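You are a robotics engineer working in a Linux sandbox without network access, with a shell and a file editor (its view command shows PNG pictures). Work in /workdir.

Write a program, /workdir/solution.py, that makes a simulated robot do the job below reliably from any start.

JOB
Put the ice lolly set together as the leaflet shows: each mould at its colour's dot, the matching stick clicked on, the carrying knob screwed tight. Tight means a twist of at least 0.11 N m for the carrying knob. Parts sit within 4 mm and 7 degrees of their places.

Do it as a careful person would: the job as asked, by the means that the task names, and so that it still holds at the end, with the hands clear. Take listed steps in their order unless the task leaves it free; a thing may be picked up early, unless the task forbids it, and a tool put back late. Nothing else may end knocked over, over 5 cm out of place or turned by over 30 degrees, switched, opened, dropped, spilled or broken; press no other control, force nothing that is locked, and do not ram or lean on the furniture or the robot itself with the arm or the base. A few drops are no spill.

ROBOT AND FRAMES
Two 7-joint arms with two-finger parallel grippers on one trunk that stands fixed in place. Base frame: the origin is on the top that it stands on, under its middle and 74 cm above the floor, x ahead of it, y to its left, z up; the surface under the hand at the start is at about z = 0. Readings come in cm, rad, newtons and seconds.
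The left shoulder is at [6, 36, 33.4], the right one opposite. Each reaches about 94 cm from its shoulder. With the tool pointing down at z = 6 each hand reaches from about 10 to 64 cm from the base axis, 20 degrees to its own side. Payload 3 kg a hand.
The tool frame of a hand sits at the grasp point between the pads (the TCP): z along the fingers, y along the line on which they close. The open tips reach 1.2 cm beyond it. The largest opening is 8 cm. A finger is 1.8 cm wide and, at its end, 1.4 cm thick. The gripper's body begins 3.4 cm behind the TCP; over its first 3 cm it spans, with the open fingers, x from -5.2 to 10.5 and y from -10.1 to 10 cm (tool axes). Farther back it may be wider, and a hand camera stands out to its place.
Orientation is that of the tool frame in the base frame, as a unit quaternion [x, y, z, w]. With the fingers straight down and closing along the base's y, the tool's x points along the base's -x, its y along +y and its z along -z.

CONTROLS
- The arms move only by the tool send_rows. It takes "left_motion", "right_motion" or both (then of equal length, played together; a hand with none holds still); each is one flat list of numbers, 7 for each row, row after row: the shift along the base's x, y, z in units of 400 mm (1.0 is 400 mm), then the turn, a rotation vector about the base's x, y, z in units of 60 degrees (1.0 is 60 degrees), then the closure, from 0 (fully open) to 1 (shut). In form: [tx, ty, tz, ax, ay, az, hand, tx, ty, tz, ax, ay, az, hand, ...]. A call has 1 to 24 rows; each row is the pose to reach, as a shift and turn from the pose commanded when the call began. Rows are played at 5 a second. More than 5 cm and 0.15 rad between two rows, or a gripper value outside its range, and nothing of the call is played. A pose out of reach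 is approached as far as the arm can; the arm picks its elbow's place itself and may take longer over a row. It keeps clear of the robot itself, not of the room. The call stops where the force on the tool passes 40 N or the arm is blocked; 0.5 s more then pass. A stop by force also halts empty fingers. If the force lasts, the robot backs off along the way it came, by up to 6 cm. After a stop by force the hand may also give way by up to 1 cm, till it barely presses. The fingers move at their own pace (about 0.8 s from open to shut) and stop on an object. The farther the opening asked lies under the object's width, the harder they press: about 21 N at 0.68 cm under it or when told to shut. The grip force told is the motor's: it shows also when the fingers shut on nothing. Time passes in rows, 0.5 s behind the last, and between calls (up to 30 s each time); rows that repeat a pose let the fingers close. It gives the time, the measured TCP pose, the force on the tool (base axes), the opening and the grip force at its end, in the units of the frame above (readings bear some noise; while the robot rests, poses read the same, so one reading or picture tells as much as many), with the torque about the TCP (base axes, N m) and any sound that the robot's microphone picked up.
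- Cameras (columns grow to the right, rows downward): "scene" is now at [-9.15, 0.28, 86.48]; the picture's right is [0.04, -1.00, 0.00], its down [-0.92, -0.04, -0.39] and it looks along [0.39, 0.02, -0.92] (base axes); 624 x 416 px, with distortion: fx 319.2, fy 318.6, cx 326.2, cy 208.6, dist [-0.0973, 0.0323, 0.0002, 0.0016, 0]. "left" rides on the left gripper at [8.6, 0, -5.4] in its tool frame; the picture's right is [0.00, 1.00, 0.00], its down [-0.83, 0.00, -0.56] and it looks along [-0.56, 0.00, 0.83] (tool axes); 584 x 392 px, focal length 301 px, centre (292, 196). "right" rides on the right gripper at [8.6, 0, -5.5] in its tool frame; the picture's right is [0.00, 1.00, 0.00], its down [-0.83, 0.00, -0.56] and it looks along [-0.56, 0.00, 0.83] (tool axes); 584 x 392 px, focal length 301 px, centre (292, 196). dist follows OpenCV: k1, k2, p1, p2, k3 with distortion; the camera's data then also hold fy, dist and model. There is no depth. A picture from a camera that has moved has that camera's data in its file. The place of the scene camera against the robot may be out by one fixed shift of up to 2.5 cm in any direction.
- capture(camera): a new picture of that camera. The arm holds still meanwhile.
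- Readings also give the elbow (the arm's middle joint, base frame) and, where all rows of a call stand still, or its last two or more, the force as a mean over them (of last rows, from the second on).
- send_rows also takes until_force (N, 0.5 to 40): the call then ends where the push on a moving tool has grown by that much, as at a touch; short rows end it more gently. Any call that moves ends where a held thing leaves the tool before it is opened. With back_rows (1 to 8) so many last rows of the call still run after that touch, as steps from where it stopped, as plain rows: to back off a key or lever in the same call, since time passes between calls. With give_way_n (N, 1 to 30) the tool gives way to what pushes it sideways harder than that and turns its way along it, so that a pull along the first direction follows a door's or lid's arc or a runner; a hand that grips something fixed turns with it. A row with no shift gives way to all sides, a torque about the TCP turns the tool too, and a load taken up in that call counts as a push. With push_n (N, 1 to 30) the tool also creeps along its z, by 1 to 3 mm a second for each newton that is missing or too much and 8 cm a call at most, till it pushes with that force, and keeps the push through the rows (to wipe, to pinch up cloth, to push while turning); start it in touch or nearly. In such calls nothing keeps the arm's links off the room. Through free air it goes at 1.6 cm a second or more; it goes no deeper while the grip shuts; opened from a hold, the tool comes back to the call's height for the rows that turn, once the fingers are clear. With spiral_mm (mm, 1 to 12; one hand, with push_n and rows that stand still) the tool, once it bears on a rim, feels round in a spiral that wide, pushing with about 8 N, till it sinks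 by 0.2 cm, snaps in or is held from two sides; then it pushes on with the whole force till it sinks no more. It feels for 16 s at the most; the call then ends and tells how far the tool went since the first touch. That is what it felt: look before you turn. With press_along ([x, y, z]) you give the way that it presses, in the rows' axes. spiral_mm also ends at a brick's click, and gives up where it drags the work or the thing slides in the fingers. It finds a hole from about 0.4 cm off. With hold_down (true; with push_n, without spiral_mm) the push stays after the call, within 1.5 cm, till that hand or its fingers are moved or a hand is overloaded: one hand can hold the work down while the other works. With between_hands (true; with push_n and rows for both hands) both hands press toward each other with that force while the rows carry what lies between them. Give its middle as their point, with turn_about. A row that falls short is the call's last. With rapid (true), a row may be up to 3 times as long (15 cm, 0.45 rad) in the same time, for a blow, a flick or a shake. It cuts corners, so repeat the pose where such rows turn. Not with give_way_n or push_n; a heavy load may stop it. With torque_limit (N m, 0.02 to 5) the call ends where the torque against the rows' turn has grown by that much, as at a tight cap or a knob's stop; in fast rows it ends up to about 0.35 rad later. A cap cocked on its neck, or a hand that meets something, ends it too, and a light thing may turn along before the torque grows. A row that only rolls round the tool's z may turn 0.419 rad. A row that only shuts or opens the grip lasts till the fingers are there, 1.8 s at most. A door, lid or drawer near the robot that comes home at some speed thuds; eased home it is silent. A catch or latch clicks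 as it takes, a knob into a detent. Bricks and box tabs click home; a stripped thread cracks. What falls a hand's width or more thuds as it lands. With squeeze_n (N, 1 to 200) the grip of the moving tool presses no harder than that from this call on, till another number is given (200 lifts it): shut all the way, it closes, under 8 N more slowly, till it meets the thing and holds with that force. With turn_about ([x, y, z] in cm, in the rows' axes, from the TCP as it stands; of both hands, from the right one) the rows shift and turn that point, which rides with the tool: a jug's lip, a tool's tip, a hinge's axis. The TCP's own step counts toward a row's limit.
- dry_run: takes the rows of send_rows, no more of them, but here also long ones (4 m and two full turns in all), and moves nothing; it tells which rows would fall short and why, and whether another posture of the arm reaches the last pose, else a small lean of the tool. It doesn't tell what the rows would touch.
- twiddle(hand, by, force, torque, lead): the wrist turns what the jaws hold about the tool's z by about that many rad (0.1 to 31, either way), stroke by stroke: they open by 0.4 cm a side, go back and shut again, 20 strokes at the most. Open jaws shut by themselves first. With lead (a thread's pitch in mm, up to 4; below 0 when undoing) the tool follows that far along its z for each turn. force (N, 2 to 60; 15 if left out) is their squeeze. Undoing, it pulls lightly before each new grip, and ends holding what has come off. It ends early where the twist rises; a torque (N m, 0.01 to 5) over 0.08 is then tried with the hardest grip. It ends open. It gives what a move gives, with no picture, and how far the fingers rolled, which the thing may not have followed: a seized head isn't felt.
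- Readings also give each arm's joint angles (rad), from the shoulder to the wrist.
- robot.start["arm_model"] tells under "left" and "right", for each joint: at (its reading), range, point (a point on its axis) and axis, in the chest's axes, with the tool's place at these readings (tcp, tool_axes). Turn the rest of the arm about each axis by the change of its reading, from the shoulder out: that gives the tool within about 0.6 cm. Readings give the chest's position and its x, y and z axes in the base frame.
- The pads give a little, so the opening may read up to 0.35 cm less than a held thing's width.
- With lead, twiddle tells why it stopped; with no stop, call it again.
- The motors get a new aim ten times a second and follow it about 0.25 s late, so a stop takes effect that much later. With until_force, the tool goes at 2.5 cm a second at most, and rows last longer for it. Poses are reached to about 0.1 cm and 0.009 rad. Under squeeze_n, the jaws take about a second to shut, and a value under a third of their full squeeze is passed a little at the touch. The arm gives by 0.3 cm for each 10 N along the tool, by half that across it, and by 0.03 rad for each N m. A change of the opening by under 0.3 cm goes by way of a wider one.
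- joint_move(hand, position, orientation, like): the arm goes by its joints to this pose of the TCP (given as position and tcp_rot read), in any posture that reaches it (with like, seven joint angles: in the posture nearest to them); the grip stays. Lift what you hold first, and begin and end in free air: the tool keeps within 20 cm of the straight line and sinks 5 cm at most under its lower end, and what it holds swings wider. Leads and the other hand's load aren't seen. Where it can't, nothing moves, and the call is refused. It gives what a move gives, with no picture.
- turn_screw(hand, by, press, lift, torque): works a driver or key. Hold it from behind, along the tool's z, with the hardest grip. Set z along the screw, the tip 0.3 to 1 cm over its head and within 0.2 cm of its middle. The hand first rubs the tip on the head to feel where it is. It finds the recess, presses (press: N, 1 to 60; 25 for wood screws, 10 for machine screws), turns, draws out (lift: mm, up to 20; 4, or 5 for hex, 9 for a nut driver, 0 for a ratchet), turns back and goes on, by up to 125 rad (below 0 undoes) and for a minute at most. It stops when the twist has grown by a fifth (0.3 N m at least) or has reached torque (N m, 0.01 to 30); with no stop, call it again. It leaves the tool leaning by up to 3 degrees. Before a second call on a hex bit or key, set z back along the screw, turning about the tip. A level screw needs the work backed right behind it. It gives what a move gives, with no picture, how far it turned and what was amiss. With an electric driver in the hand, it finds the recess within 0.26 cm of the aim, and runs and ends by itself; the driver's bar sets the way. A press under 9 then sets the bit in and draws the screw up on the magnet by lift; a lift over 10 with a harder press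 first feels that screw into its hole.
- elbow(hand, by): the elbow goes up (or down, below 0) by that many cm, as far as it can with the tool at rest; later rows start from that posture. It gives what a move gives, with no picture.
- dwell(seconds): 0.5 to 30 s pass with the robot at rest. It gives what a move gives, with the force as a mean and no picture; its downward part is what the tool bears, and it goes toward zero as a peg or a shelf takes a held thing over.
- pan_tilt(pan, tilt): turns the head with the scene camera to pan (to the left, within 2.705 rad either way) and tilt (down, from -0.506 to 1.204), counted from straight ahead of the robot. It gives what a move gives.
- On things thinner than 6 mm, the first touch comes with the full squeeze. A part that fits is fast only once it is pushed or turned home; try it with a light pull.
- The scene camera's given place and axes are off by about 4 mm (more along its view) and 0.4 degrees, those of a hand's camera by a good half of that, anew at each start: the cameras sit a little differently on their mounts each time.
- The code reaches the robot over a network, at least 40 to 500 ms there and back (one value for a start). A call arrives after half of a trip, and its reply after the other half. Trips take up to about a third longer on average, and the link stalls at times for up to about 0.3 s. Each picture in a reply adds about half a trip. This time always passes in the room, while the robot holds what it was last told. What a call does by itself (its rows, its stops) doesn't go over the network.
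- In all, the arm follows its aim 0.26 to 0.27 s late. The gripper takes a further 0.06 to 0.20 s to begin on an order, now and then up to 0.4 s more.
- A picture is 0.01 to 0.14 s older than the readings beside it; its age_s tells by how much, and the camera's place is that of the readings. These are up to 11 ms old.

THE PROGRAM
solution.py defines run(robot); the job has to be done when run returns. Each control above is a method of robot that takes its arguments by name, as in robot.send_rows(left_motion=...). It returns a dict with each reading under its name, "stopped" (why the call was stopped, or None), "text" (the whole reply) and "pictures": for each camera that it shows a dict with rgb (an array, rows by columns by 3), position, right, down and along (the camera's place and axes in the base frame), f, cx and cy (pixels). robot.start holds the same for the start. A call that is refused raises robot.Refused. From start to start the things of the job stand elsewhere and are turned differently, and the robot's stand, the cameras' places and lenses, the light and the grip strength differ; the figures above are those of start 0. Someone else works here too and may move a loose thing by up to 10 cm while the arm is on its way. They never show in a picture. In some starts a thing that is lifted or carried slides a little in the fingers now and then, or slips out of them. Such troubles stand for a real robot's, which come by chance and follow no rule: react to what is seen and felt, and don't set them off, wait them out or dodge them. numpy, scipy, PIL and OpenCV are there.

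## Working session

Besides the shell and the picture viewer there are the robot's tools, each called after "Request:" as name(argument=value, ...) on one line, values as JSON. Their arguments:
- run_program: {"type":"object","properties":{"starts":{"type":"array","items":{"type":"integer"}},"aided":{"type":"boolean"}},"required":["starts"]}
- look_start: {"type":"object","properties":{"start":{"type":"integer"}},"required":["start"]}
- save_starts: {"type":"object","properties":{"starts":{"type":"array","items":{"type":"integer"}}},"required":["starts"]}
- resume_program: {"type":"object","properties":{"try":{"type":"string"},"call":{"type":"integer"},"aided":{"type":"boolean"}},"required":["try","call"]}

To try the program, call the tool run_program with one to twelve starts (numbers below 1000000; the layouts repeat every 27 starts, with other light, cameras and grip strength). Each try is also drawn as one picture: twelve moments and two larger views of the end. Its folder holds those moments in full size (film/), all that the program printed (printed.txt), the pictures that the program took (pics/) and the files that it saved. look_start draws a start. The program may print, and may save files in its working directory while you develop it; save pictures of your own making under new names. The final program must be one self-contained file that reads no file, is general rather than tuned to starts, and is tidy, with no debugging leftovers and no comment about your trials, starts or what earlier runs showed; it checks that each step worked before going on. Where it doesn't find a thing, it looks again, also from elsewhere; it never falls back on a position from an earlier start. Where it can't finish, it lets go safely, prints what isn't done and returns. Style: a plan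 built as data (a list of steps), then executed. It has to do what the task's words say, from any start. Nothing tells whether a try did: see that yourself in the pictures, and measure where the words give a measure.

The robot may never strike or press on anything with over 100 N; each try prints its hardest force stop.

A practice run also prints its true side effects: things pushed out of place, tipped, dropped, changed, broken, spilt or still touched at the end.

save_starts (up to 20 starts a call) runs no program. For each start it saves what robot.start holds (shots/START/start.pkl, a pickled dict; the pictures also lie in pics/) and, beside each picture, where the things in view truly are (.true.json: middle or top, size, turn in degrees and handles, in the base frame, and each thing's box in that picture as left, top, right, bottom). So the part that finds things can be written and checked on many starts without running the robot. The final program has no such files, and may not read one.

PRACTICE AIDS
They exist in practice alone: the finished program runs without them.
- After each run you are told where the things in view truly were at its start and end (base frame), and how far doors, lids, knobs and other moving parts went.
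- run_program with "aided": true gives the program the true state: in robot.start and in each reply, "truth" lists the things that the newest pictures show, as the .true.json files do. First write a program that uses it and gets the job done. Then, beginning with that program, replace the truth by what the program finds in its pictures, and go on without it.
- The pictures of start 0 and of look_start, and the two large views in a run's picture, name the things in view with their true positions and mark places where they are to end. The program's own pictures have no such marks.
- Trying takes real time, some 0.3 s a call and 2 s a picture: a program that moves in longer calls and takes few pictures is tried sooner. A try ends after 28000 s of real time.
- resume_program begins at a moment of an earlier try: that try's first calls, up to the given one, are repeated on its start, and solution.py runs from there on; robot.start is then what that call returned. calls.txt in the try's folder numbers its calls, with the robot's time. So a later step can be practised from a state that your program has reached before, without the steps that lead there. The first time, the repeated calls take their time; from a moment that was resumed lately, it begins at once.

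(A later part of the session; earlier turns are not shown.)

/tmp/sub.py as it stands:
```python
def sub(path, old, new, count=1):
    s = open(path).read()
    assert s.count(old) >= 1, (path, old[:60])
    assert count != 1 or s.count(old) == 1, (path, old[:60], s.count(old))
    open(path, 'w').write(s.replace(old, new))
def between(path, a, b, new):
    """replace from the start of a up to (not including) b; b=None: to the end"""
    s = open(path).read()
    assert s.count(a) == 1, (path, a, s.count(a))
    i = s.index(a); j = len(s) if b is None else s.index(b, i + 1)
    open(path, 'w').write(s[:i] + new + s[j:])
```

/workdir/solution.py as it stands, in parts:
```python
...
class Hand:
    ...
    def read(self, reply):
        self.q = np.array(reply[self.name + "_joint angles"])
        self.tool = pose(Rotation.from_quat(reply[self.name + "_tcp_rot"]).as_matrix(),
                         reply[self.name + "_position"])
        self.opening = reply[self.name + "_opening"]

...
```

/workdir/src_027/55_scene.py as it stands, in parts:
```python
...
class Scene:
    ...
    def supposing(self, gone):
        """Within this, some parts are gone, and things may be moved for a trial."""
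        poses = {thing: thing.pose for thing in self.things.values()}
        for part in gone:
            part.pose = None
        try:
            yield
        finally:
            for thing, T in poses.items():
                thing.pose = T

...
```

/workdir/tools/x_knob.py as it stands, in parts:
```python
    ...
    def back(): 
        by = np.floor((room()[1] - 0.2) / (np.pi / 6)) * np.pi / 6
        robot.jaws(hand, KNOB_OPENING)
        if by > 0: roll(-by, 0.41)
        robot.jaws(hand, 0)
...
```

```bash
cd /workdir && cat src/45_vision.py src/50_finding.py | head -c 29000
```

```text
# ----------------------------------------------------------------------------
# Pictures, and fitting shapes to them.
# ----------------------------------------------------------------------------

# Hue, its tolerance (degrees) and the saturation from which a colour counts.
HUES = {"red": (0, 11, 0.36), "orange": (24, 11, 0.57), "yellow": (50, 13, 0.55),
        "green": (128, 28, 0.26), "blue": (220, 18, 0.37), "purple": (266, 24, 0.22)}
WOOD_TINT = np.array([1.11, 1.0, 0.80])

PICTURE_DOWN = np.array([-0.8264, 0, -0.5631])
CAMERA_MOUNT = pose(np.stack([EY, PICTURE_DOWN, np.cross(EY, PICTURE_DOWN)], -1), (8.56, 0, -5.47))
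MOUNT_SPREAD = np.array([0.13, 0.13, 0.27, 0.003, 0.003, 0.003])


def ramp(value, zero, one):
    return np.clip((value - zero) / (one - zero), 0, 1)


def kept(method):
    """Keeps the images, with values from 0 to 1, that a method of View works out."""
    @functools.wraps(method)
    def recall(view, *arguments):
        key = (method.__name__,) + arguments
        if key not in view.maps:
            view.maps[key] = np.uint8(255 * method(view, *arguments) + 0.5)
        return np.float32(view.maps[key]) / 255
    return recall


class Lens:
    """What has been learnt about one camera: how it sits on its mount, and its colour cast."""

    def __init__(self):
        self.offset = np.eye(4)
        self.gains = np.ones(3, np.float32)

    def balance(self, views):
        wood = np.concatenate([view.rgb[view.map("wood") > 0.5][::20] for view in views])
        if len(wood) > 100:
            self.gains = np.clip(WOOD_TINT / np.median((wood + 1) / (wood[:, 1:2] + 1), 0), 0.85, 1.15).astype(np.float32)
        for view in views:
            view.maps.clear()


class View:
    """A picture, with the parts of the robot that may be in it.

    The picture's own data and the tool's reading both tell where the camera is; they are averaged.
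    """

    def __init__(self, picture, tool, lens, robot):
        self.rgb = np.asarray(picture["rgb"], np.float32)
        self.given = pose(np.array([picture[k] for k in ("right", "down", "along")]).T, picture["position"])
        gap = difference(self.given, tool @ CAMERA_MOUNT)
        if length(gap[:3]) < 0.3:
            self.given = nudged(self.given, gap / 2)
        self.focus, self.centre = picture["f"], np.array([picture["cx"], picture["cy"]]) - 0.5
        self.lens, self.robot = lens, robot[robot.distances(self.given[:3, 3]) > 1.0]
        self.maps = {}

    def pose(self):
        return self.given @ self.lens.offset

    def eye(self):
        return self.pose()[:3, 3]

    def project(self, points):
        """Pixel of each point, and its depth."""
        camera = self.pose()
        local = (points - camera[:3, 3]) @ camera[:3, :3]
        return self.centre + self.focus * local[..., :2] / np.maximum(local[..., 2:], 0.1), local[..., 2]

    def on_plane(self, pixels, z):
        camera = self.pose()
        rays = np.column_stack([(pixels - self.centre) / self.focus, np.ones(len(pixels))]) @ camera[:3, :3].T
        return camera[:3, 3] + rays * ((z - camera[2, 3]) / np.minimum(rays[:, 2], -1e-3))[:, None]

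    def frames(self, pixels, border=3):
        return ((pixels > border) & (pixels < np.array(self.rgb.shape[1::-1]) - 1 - border)).all(-1)

    def shows(self, points, solids=Boxes()):
        pixels, depth = self.project(points)
        shown = self.frames(pixels) & (depth > 1)
        shown[shown] = ~(self.robot + solids).hides(self.eye(), points[shown])
        return shown

    @kept
    def unmasked(self):
        """1 where the robot is not in the picture."""
        mask = np.ones(self.rgb.shape[:2], np.float32)
        for pixels, depth in zip(*self.project(self.robot.corners())):
            if (depth > 1.5).sum() > 3:
                cv2.fillConvexPoly(mask, cv2.convexHull(pixels[depth > 1.5].astype(np.int32)), 0)
        return mask

    def covered(self, solids):
        """1 where something stands before the table's top."""
        rows, columns = np.mgrid[2:self.rgb.shape[0]:4, 2:self.rgb.shape[1]:4]
        hidden = solids.hides(self.eye(), self.on_plane(np.column_stack([columns.ravel(), rows.ravel()]), 0.1))
        return cv2.resize(cv2.dilate(np.float32(hidden.reshape(rows.shape)), np.ones((3, 3))), self.rgb.shape[1::-1])

    @kept
    def specks(self, colour):
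        """Like map, without the patches that are too large for a part."""
        sure = self.map(colour)
        size = int(6.5 * self.focus / max(self.eye()[2] - 9, 12) / 4) | 1
        large = cv2.morphologyEx(cv2.resize(sure, None, fx=0.25, fy=0.25, interpolation=cv2.INTER_AREA),
                                 cv2.MORPH_OPEN, cv2.getStructuringElement(cv2.MORPH_ELLIPSE, (size, size)))
        return sure * ramp(cv2.resize(cv2.dilate(large, np.ones((3, 3))), sure.shape[::-1]), 0.6, 0.2)

    @kept
    def map(self, colour):
        """From 0 to 1 for each pixel: how surely it has that colour ("any" is any of the six)."""
        if colour == "any":
            return np.max([self.map(other) for other in COLOURS], 0)
        rgb = cv2.GaussianBlur(self.rgb, (0, 0), 0.5) * self.lens.gains
        hue, saturation, value = cv2.split(cv2.cvtColor(rgb, cv2.COLOR_RGB2HSV))
        saturation = saturation * value / (value + 3)
        if colour in HUES:
            middle, tolerance, least = HUES[colour]
            off = np.abs((hue - middle + 180) % 360 - 180)
            return ramp(off, tolerance + 4, tolerance - 3) * ramp(saturation, least - 0.08, least + 0.08)
        if colour == "paper":
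            return ramp(saturation, 0.23, 0.13) * ramp(value, 40, 60)
        warmth = saturation * np.cos(np.radians(hue - 38))
        if colour == "wood":
            return ramp(warmth, 0.13, 0.22) * ramp(saturation, 0.6, 0.5) * ramp(np.abs(hue - 39), 22, 15)
        return ramp(warmth, 0.14, 0.04) * ramp(saturation, 0.36, 0.28) * ramp(value, 45, 70)


def sample(image, pixels):
    flat = np.float32(pixels).reshape(-1, 2)
    padded = np.resize(flat, (len(flat) // 512 + 1, 512, 2))
    values = cv2.remap(image, padded, None, cv2.INTER_LINEAR, borderMode=cv2.BORDER_REPLICATE)
    return values.reshape((-1,) + image.shape[2:])[:len(flat)].reshape(pixels.shape[:-1] + image.shape[2:])


def silhouette(view, shape, T):
    """Points of a shape that lie on its outline in a picture, with the outward direction there."""
    hulls = []
    for piece in shape.pieces:
        pixels, depth = view.project(apply(T, piece))
        if depth.min() > 1:
            order = cv2.convexHull(np.float32(pixels), returnPoints=False).ravel()
            edge = pixels[np.roll(order, -1)] - pixels[order]
            hulls.append((piece[order], pixels[order], unit(edge[:, ::-1] * [1, -1]), length(edge)))
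    spacing = max(2.0, sum(hull[3].sum() for hull in hulls) / 150)
    points, normals = [np.zeros((0, 3))], [np.zeros((0, 2))]
    for corners, pixels, outward, sides in hulls:
        ends = np.cumsum(sides)
        along = np.arange(spacing / 2, ends[-1], spacing)
        side = np.searchsorted(ends, along)
        share = (1 - (ends[side] - along) / sides[side])[:, None]
        at = corners[side] * (1 - share) + np.roll(corners, -1, 0)[side] * share
        beside = view.project(apply(T, at))[0] + 1.5 * outward[side]
        free = np.full(len(at), not shape.is_hole or unit(view.eye() - T[:3, 3]) @ T[:3, 2] > 0.4)
        for _, others, their_outward, _ in hulls:
            if others is not pixels:
                free &= (beside @ their_outward.T - (others * their_outward).sum(1)).max(1) > 0.5
        points.append(at[free])
        normals.append(outward[side][free])
    return np.concatenate(points), np.concatenate(normals)


class Edges:
    """Where the outline of a shape really runs in one picture, looked for near where it should."""

    def __init__(self, view, shape, colour, T, solids, reach):
        points, normals = silhouette(view, shape, T)
        places = apply(T, points)
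        pixels, depth = view.project(places)
        across = (normals @ view.pose()[:3, :2].T) * depth[:, None] / view.focus
        lifted = places + 0.3 * unit(view.eye() - places)
        shown = view.shows(lifted + 2 * across, solids) & view.shows(lifted - across, solids)
        self.view, self.points, self.normals = view, points[shown], normals[shown]
        self.pixels, self.weights, self.contrast = pixels[shown], np.zeros(0), np.zeros(0)
        if shown.any():
            scale = 2 * view.focus / np.median(depth)
            self.trace(colour, shape.is_hole, int(np.clip(reach * scale, 4, 50)), int(np.clip(0.4 * scale, 6, 24)))

    def trace(self, colour, is_hole, half, gloss):
        """Searches half steps of half a pixel to each side.  Gloss may pale so many steps of a rim.

        Wood, and white that is asked for as "pale", may be told from their like by the shading alone.
        """
        steps = np.arange(-half - gloss, half + gloss + 1) / 2
        lines = self.pixels[:, None] + steps[:, None] * self.normals[:, None]
        sure, rgb = sample(self.view.map(colour), lines), np.sqrt(sample(self.view.rgb, lines) + 8)

        def moved(values, by):
            return values[..., gloss + by:values.shape[-1] - gloss + by]

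        inside = np.max([moved(sure, -by) * (1 if by < 6 else 0.8) for by in range(2, gloss + 1, 2)], 0)
        light = np.log(rgb ** 2 @ [0.3, 0.59, 0.11])
        if is_hole:
            step = np.maximum(inside, moved(sure, 3)) * ramp(moved(light, 2) - moved(light, -3), 0, 0.25)
            slope = np.maximum(moved(light, 1) - moved(light, -1), 0)
        else:
            step = np.maximum(inside - (moved(sure, 4) + moved(sure, 6)) / 2, 0)
            if colour in ("pale", "wood"):
                step = np.maximum(step, 0.8 * inside * ramp(np.abs(moved(light, 2) - moved(light, -2)), 0.02, 0.12))
            change = moved(rgb.transpose(2, 0, 1), 1) - moved(rgb.transpose(2, 0, 1), -1)
            slope = np.linalg.norm(change - 0.6 * change.mean(0), axis=0)
        steps = moved(steps, 0)
        fit = np.sqrt(step) * slope * np.exp(-0.5 * (steps / (0.45 * half)) ** 2)
        rows, best = np.arange(len(fit)), fit.argmax(1)
        window = np.clip(best[:, None] + np.arange(-3, 4), 0, 2 * half)
        peak = slope[rows[:, None], window]
        peak = np.maximum(peak - 0.5 * peak.max(1, keepdims=True), 0) + 1e-9
        offset = (peak * steps[window]).sum(1) / peak.sum(1)
        self.pixels = self.pixels + offset[:, None] * self.normals
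        self.weights, self.contrast = step[rows, best], step[:, half]

    def misses(self, T):
        """By how many pixels the outline misses each edge."""
        return ((self.view.project(apply(T, self.points))[0] - self.pixels) * self.normals).sum(-1)


def settle(misses, weights, spread, prior, softness):
    """One robust step for parameters that are zero now; prior is where they are expected."""
    steps = np.vstack([np.zeros(len(spread)), 1e-4 * np.eye(len(spread))])
    values = misses(steps)
    now, slopes = values[0], (values[1:] - values[0]).T / 1e-4
    step = np.zeros(len(spread))
    for _ in range(3):
        trust = 0.5 * weights / (1 + ((now + slopes @ step) / softness) ** 2) / softness ** 2
        information = slopes.T @ (trust[:, None] * slopes) + np.diag(spread ** -2.0)
        step = np.linalg.solve(information, prior / spread ** 2 - slopes.T @ (trust * now))
    return step


ANY_POSE = np.array([3, 3, 3, 0.6, 0.6, 0.6])
UPRIGHT = np.array([3, 3, 1, 0.004, 0.004, 0.6])
ON_TABLE = np.array([3, 3, 1e-3, 1e-4, 1e-4, 0.3])


def fit(views, outlines, T, solids, spread=ANY_POSE, reaches=(1.0, 0.7, 0.5, 0.3, 0.2, 0.15), frame=np.eye(4)):
    """The pose near T at which coloured outlines match the pictures best, and those edges.

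    The pose may vary by about spread, in shifts and turns along the axes of frame.
    """
    expected, axes = T, np.kron(np.eye(2), frame[:3, :3])
    edges = []
    for reach in reaches:
        edges = [Edges(view, shape, colour, T, solids, reach) for view in views for shape, colour in outlines]
        edges = [found for found in edges if len(found.points)]
        if not edges:
            break
        step = settle(lambda steps: np.hstack([found.misses(nudged(T, steps @ axes.T)) for found in edges]),
                      np.concatenate([found.weights for found in edges]), spread,
                      difference(T, expected) @ axes, max(0.6, 4 * reach))
        T = nudged(T, axes @ step)
    return T, edges


def match(edges):
    """From 0 to 1: how much of an outline is really there.  A few points alone count for little."""
    contrast = np.concatenate([np.zeros(0)] + [found.contrast for found in edges])
    return contrast.sum() / (len(contrast) + 25)
# ----------------------------------------------------------------------------
# Finding things in a set of pictures.
# ----------------------------------------------------------------------------

class Volume:
    """A grid of points and what each picture shows at them."""

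    def __init__(self, views, low, high, step, solids=None):
        self.views, self.low, self.step = views, np.array(low, float), step
        self.points = np.stack(np.meshgrid(*[np.arange(a, b, step, dtype=np.float32) for a, b in zip(low, high)],
                                           indexing="ij"), -1)
        self.pixels, self.shown = [], []
        for view in views:
            pixels, depth = view.project(self.points)
            shown = view.frames(pixels) & (depth > 3) & (sample(view.unmasked(), pixels) > 0.9)
            if solids:
                shown[shown] = ~solids.hides(view.eye(), self.points[shown])
            self.pixels.append(np.float32(pixels[shown]))
            self.shown.append(shown)
        self.count = np.sum(self.shown, 0)

    def gather(self, image_of, blur, combine=np.add):
        """The sum, or another combination, of one image for each picture."""
        result = np.zeros(self.count.shape, np.float32)
        for view, pixels, shown in zip(self.views, self.pixels, self.shown):
            image = cv2.GaussianBlur(image_of(view), (0, 0), blur)
            result[shown] = combine(result[shown], sample(image, pixels))
        return result

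    def somewhere(self, image_of, blur=1.5):
        """High where at least one picture has it, and a half where none sees the point."""
        return np.where(self.count > 0, self.gather(image_of, blur, np.maximum), 0.5).astype(np.float32)

    def scan(self, values, centres, turns, probes):
        """The mean of values at the probes, for each centre and each turn of the probes about it."""
        strides = np.array([values.shape[1] * values.shape[2], values.shape[2], 1])
        offsets = (np.rint(apply(turns, probes) / self.step) @ strides).astype(np.int32)
        bases = (np.rint((centres - self.low) / self.step) @ strides).astype(np.int32)
        return np.array([values.take(base + offsets, mode="clip").mean(-1) for base in bases])


def lattice(xs, ys, zs):
    return np.array(list(itertools.product(xs, ys, zs)), float)


def best_of(scores, centres, turns):
    centre, which = np.unravel_index(scores.argmax(), scores.shape)
    return shift(centres[centre]) @ turns[which], scores.max()


def find_rack(views):
    """The rack: a white plate with wood around it and a dot of each colour at its place."""
    top = Volume(views, (-8, -48, RACK_TOP), (70, 48, RACK_TOP + 0.1), 0.3)
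    white = top.somewhere(lambda view: view.map("white"), 0.7)
    wood = top.somewhere(lambda view: view.map("wood"), 0.7)
    centres = top.points[40:-40:2, 40:-40:2][white[40:-40:2, 40:-40:2] > 0.4]
    if not len(centres):
        return None
    turns = turn(2, np.radians(np.arange(0, 360, 4)))
    scores = (top.scan(white - wood, centres, turns, lattice((-10.4, -3.6, 3.6, 10.4), (-5.9, 0, 5.9), [0]))
              + top.scan(wood, centres, turns, lattice((-12.4, 12.4), (-5, 0, 5), [0])))
    dots = 0
    for colour in COLOURS:
        share = top.gather(lambda view: view.map(colour), 0.7) / (top.count + 1)
        dots = dots + top.scan(np.minimum(share, 0.5) / 3, centres, turns, RACK_DOTS[colour][None] * [1, 1, 0])
    centre, which = np.unravel_index((scores + 3 * dots).argmax(), scores.shape)
    return shift(centres[centre] * [1, 1, 0]) @ turns[which] if dots[centre, which] > 0.4 else None


def dot_edges(views, rack, solids, reach):
    edges = [Edges(view, DOTS[colour], colour, rack, solids, reach) for view in views for colour in COLOURS]
    return [found for found in edges if len(found.points) > 8 and found.weights.mean() > 0.5]


def calibrate(views, lenses, rack, solids):
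    """Fits the rack's pose and the cameras' seats on their mounts to the dots; gives that pose."""
    spread = np.concatenate([ON_TABLE] + [MOUNT_SPREAD] * len(lenses))
    for reach in (0.8, 0.4, 0.2, 0.15):
        edges, seats = dot_edges(views, rack, solids, reach), [lens.offset for lens in lenses]

        def misses(step):
            for lens, seat, part in zip(lenses, seats, step[6:].reshape(-1, 6)):
                lens.offset = nudged(seat, part)
            moved = nudged(rack, step[:6])
            return np.concatenate([found.misses(moved) for found in edges])

        prior = np.concatenate([np.zeros(6)] + [difference(seat, np.eye(4)) for seat in seats])
        step = settle(lambda steps: np.array([misses(step) for step in steps]),
                      np.concatenate([found.weights for found in edges]), spread, prior, max(0.6, 4 * reach))
        misses(step)
        rack = nudged(rack, step[:6])
    return rack


def find_table(views):
    """Where the wood ends at the back, at the right and at the left."""
    top = Volume(views, (0, -90, 0), (95, 90, 0.1), 0.25)
    wood = top.gather(lambda view: view.map("wood"), 0.7, np.maximum)[..., 0]
    seen = top.count[..., 0] > 0

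    def end(axis, sign, beyond):
        share = (wood.sum(1 - axis) / (seen.sum(1 - axis) + 20))[::sign]
        places = np.moveaxis(top.points[..., 0, axis], axis, 0)[::sign, 0]
        drop = np.convolve(share, np.repeat([-1, 1], 6), "same")
        return places[np.argmax(drop * (sign * places > beyond))]

    return end(0, 1, 55), end(1, -1, 48), end(1, 1, 45)


def find_stand(volume, taken, low, high):
    """The drying stand: a grey plate with wood to be seen around it, its middle between low and high."""
    grey = 1 - volume.somewhere(lambda view: view.map("wood"))
    grey *= volume.somewhere(lambda view: np.maximum(view.map("white"), view.map("any")))
    centres = volume.points[:, :, round(STAND_TOP / volume.step)]
    centres = centres[grey[:, :, round(STAND_TOP / volume.step)] > 0.6]
    centres = centres[(taken.nearest(centres) > 6) & ((centres[:, :2] > low) & (centres[:, :2] < high)).all(1)]
    if not len(centres):
        return None
    turns = turn(2, np.radians(np.arange(0, 180, 4)))
    inside = lattice(np.linspace(-11.3, 11.3, 7), np.linspace(-7.3, 7.3, 5), [0])
    around = np.concatenate([lattice(np.linspace(-11, 11, 6), (-10.3, 10.3), [0]),
                             lattice((-14.3, 14.3), np.linspace(-7, 7, 4), [0])])
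    scores = volume.scan(grey, centres, turns, inside) - 0.6 * volume.scan(grey, centres, turns, around)
    T, score = best_of(scores, centres * [1, 1, 0], turns)
    return fit(volume.views, [(STAND, "white")], T, taken, ON_TABLE, (1.5, 1.0, 0.5, 0.3))[0] if score > 0.55 else None


def find_leaflet(volume, rack):
    """The leaflet: a large sloping face behind the rack, through which no wood is seen."""
    solid = 1 - volume.somewhere(lambda view: view.map("wood"))
    other = volume.somewhere(lambda view: 1 - view.map("paper"))
    centres = lattice(np.arange(round(rack[0, 3]) + 16, 75), np.arange(-30, 31), [0])
    turns = turn(2, np.radians(np.arange(-114, -65, 3)))
    slope = LEAFLET_TOP - LEAFLET_FOOT
    face = np.array([LEAFLET_FOOT + up * slope + [x, 0, 0]
                     for up in (0.04, 0.12, 0.3, 0.6) for x in np.linspace(-19.8, 19.8, 9)])
    before = lattice(np.linspace(-19, 19, 9), [LEAFLET_FOOT[1] - 1.5], [0])
    ends, beside = (np.array([LEAFLET_FOOT + up * slope + [x, 0, 0] for up in (0.03, 0.1, 0.2, 0.3) for x in (-out, out)])
                    for out in (19.8, 22.4))
    scores = sum(weight * volume.scan(values, centres, turns, points) for weight, values, points in (
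        (1, solid, face), (-0.6, other, face), (0.5, other, before), (1, solid, ends), (-0.5, solid, beside)))
    T, _ = best_of(scores, centres, turns)
    return fit(volume.views, [(LEAFLET, "paper")], T, Boxes(), ON_TABLE, (1.5, 1.0, 0.6))[0]


def find_block(views, moulds, solids):
    """The wooden block, from the poses of the moulds that stand in its slots and from its outline."""
    places = np.reshape(moulds, (-1, 4, 4))[:, :3, 3]
    poses = [stood_up(MOULD, T) @ turn(2, half_turn) @ shift(-slot)
             for T in moulds if abs(T[2, 3] - BLOCK_SLOTS[0, 2]) < 0.25 for half_turn in (0, np.pi) for slot in BLOCK_SLOTS]
    filled = [np.sum(length(apply(T, BLOCK_SLOTS)[:, None] - places) < 1.2) for T in poses]
    found = [fit(views, [(BLOCK, "wood")], T, solids, ON_TABLE / 4, (0.8, 0.5, 0.3))
             for T, count in zip(poses, filled) if count == max(filled) > 2]
    return max(found, key=lambda one: match(one[1]))[0] if found else None


def find_heaps(volume, left_edge):
    """Boxes for the large patches of colour on the table, such as clothes."""
    heaps = Boxes()
    layer = round(2 / volume.step)
    for colour in COLOURS:
        share = volume.gather(lambda view: view.map(colour), 1.5)[:, :, layer] / np.maximum(volume.count[:, :, layer], 1)
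        patches = ndimage.binary_opening((share > 0.55) & (volume.points[:, :, layer, 1] < left_edge - 1), np.ones((5, 5)))
        labels, count = ndimage.label(patches)
        for label in range(1, count + 1):
            xy = volume.points[:, :, layer, :2][labels == label]
            if len(xy) * volume.step ** 2 > 80:
                variances, axes = np.linalg.eigh(np.cov(xy.T))
                a, b = 2 * np.sqrt(variances)
                spans = [(-u * a, u * a, -v * b, v * b, 0, top)
                         for u, v, top in ((0.85, 0.35, 4), (0.35, 0.85, 4), (0.62, 0.62, 8.5))]
                heaps += Boxes.spanning(*spans).at(flat_pose(*xy.mean(0), np.arctan2(axes[1, 0], axes[0, 0])))
    return heaps


def spread_out(points, count):
    chosen = [points[0]]
    distance = np.full(len(points), np.inf)
    for _ in range(count - 1):
        distance = np.minimum(distance, length(points - chosen[-1]))
        chosen.append(points[distance.argmax()])
    return np.array(chosen)


@functools.cache
def probes(shape):
    """Points within a shape, and points a little outside it."""
    points = lattice(*[np.arange(-reach, reach + 0.01, 0.15) for reach in (3.9, 3.0, 6.3)])
    distance = shape.boxes.nearest(points)
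    return spread_out(points[distance < -0.12], 36), spread_out(points[np.abs(distance - 0.9) < 0.1], 44)


def presence(volume, colour, solids):
    """The share of the pictures that show a colour at each point.

    Those that cannot tell count less: another part is in front or, for white, no wood is behind.
    """
    if colour == "white":
        not_wood = solids[solids.corners()[..., 2].max(-1) > BLOCK_TOP + 0.1]
        unclear = {view: view.covered(not_wood) for view in volume.views}
    else:
        unclear = {view: np.maximum(view.map("any") - view.map(colour), 0) for view in volume.views}
    hits = volume.gather(lambda view: view.specks(colour) * (1 - unclear[view]), 0.7)
    return (hits + 0.1) / (volume.count - 0.7 * volume.gather(unclear.get, 0.7) + 0.4)


def sightings(volume, agreement, most=3):
    """The places where the pictures agree best."""
    strength = ndimage.gaussian_filter(agreement ** 3 * (volume.count > 1), 1.2 / volume.step, mode="constant")
    places, least = [], max(0.006, 0.1 * strength.max())
    while len(places) < most and strength.max() > least:
        places.append(volume.points.reshape(-1, 3)[strength.argmax()])
        strength[length((volume.points - places[-1]) * [1, 1, 0.5]) < 5.5] = 0
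    return places


def lowest(shape, T):
    return apply(T, shape.points)[..., 2].min(-1)


def unlike(shape, A, B):
    """How far the points of a shape lie apart in two poses, whichever way round it is."""
    points = shape.boxes.corners().reshape(-1, 3) * ([0, 0, 1] if shape.is_round else 1)
    return np.minimum(*[length(apply(A, points * [s, s, 1]) - apply(B, points)).max(-1) for s in (1, -1)])


def guesses(volume, values, shape, centres, turns, most):
    """The most promising poses of a shape, all different."""
    inside, outside = probes(shape)
    scores = volume.scan(values, centres, turns, inside) - 0.7 * volume.scan(values, centres, turns, outside)
    scores[centres[:, 2:] + lowest(shape, turns) < -0.6] = -1
    centre, which = np.unravel_index(np.argsort(-scores, None)[:400], scores.shape)
    poses, chosen = shift(centres[centre]) @ turns[which], []
    while len(poses) and len(chosen) < most:
        chosen.append(poses[0])
        poses = poses[unlike(shape, poses, poses[0]) > 2.2]
    return chosen


def stood_up(shape, T):
    """The nearest pose in which a shape stands upright, on the table or in a holder."""
    height = min(shape.heights, key=lambda height: abs(height - T[2, 3]))
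    return flat_pose(T[0, 3], T[1, 3], np.arctan2(T[1, 0], T[0, 0]), height)


def stands(shape, T):
    distance, angle = apart(T, stood_up(shape, T))
    return distance < 0.3 and angle < 0.045


def fit_part(views, part, T, solids, reaches=(0.8, 0.5, 0.3, 0.2, 0.15)):
    """A part's pose near T, and how well it matches.  A pose within another thing matches less."""
    solids, outlines, found = solids.near(T[:3, 3], 40), part.outlines(part.colour), []
    if T[2, 2] > 0.9995:
        found.append(fit(views, outlines[-1:], T, solids, UPRIGHT, reaches) + (0.0,))
        T, reaches = found[0][0], reaches[1:]
    found.append(fit(views, outlines, T, solids, ANY_POSE, reaches) + (0.03 * len(found),))
    T, edges, _ = max(found, key=lambda one: match(one[1]) - one[2])
    points = apply(T, probes(part.shape)[0])
    if T[2, 2] > 0.97:
        points = points[points[:, 2] > T[2, 3] + 1.2]
    within = (solids.nearest(points) < -0.15).mean()
    return T, match(edges) - within - 0.3 * max(0, -0.3 - lowest(part.shape, T))


def find_part(views, part, place, solids, upright):
    """The best pose of a part near a place, upright or lying anyhow; its match; the views used."""
    steps, count = np.arange(-3, 3.1), 1 if part.shape.is_round else 6
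    if upright:
        turns, most = turn(2, np.arange(2 * count) * np.pi / (2 * count)), 1
        offsets = lattice(steps * 0.7, steps * 0.7, part.shape.heights)
    else:
        turns = frame_along(sphere_points(130), EX)[:, None] @ turn(2, np.arange(count) * np.pi / count)
        turns, most = turns.reshape(-1, 4, 4), 8
        offsets = lattice(steps, steps, np.arange(1.3, 6.5) + max(0, place[2] - 7))
    views = sorted((view for view in views if view.frames(view.project(place)[0], -10)),
                   key=lambda view: length(view.eye() - place))[:6]
    volume = Volume(views, (*place[:2] - 9, -1), (*place[:2] + 9, 17), 0.45, solids.near(place, 12))
    values = presence(volume, part.colour, solids) ** 1.5
    poses = guesses(volume, values, part.shape, place * [1, 1, 0] + offsets, turns, most)
    if len(poses) > 3:
        rough = [fit_part(views, part, T, solids, (1.2, 0.8, 0.5)) for T in poses]
        poses = [T for T, _ in sorted(rough, key=lambda one: -one[1])[:3]]
    return max((fit_part(views, part, T, solids) + (views,) for T in poses), key=lambda one: one[1])
```

```bash
cd /workdir && cat > /tmp/e.py <<'EOF'
from sub import sub
sub('src/55_scene.py', '''"""Within this, some parts are gone, and things may be moved for a trial."""''', '''"""Within this, some parts are taken as gone; afterwards every thing has its pose back."""''')
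EOF
./py /tmp/e.py && ./py build.py && ./py tools/unused.py; rm -rf src_032 && cp -r src src_032 && md5sum solution.py && python3 -c "import ast;ast.parse(open('/workdir/solution.py').read())" && tail -5 solution.py
```

```text
def run 2458
longest 125 8
fe3804330bcd7f0b51677efd62609596  solution.py
        undone += [] if checked else ["look the set over"]
        if not undone:
            break
    attempt("take the hands away", worker, worker.withdraw)
    print("Not done: " + "; ".join(undone) + "." if undone else "The lolly set is put together.")
```

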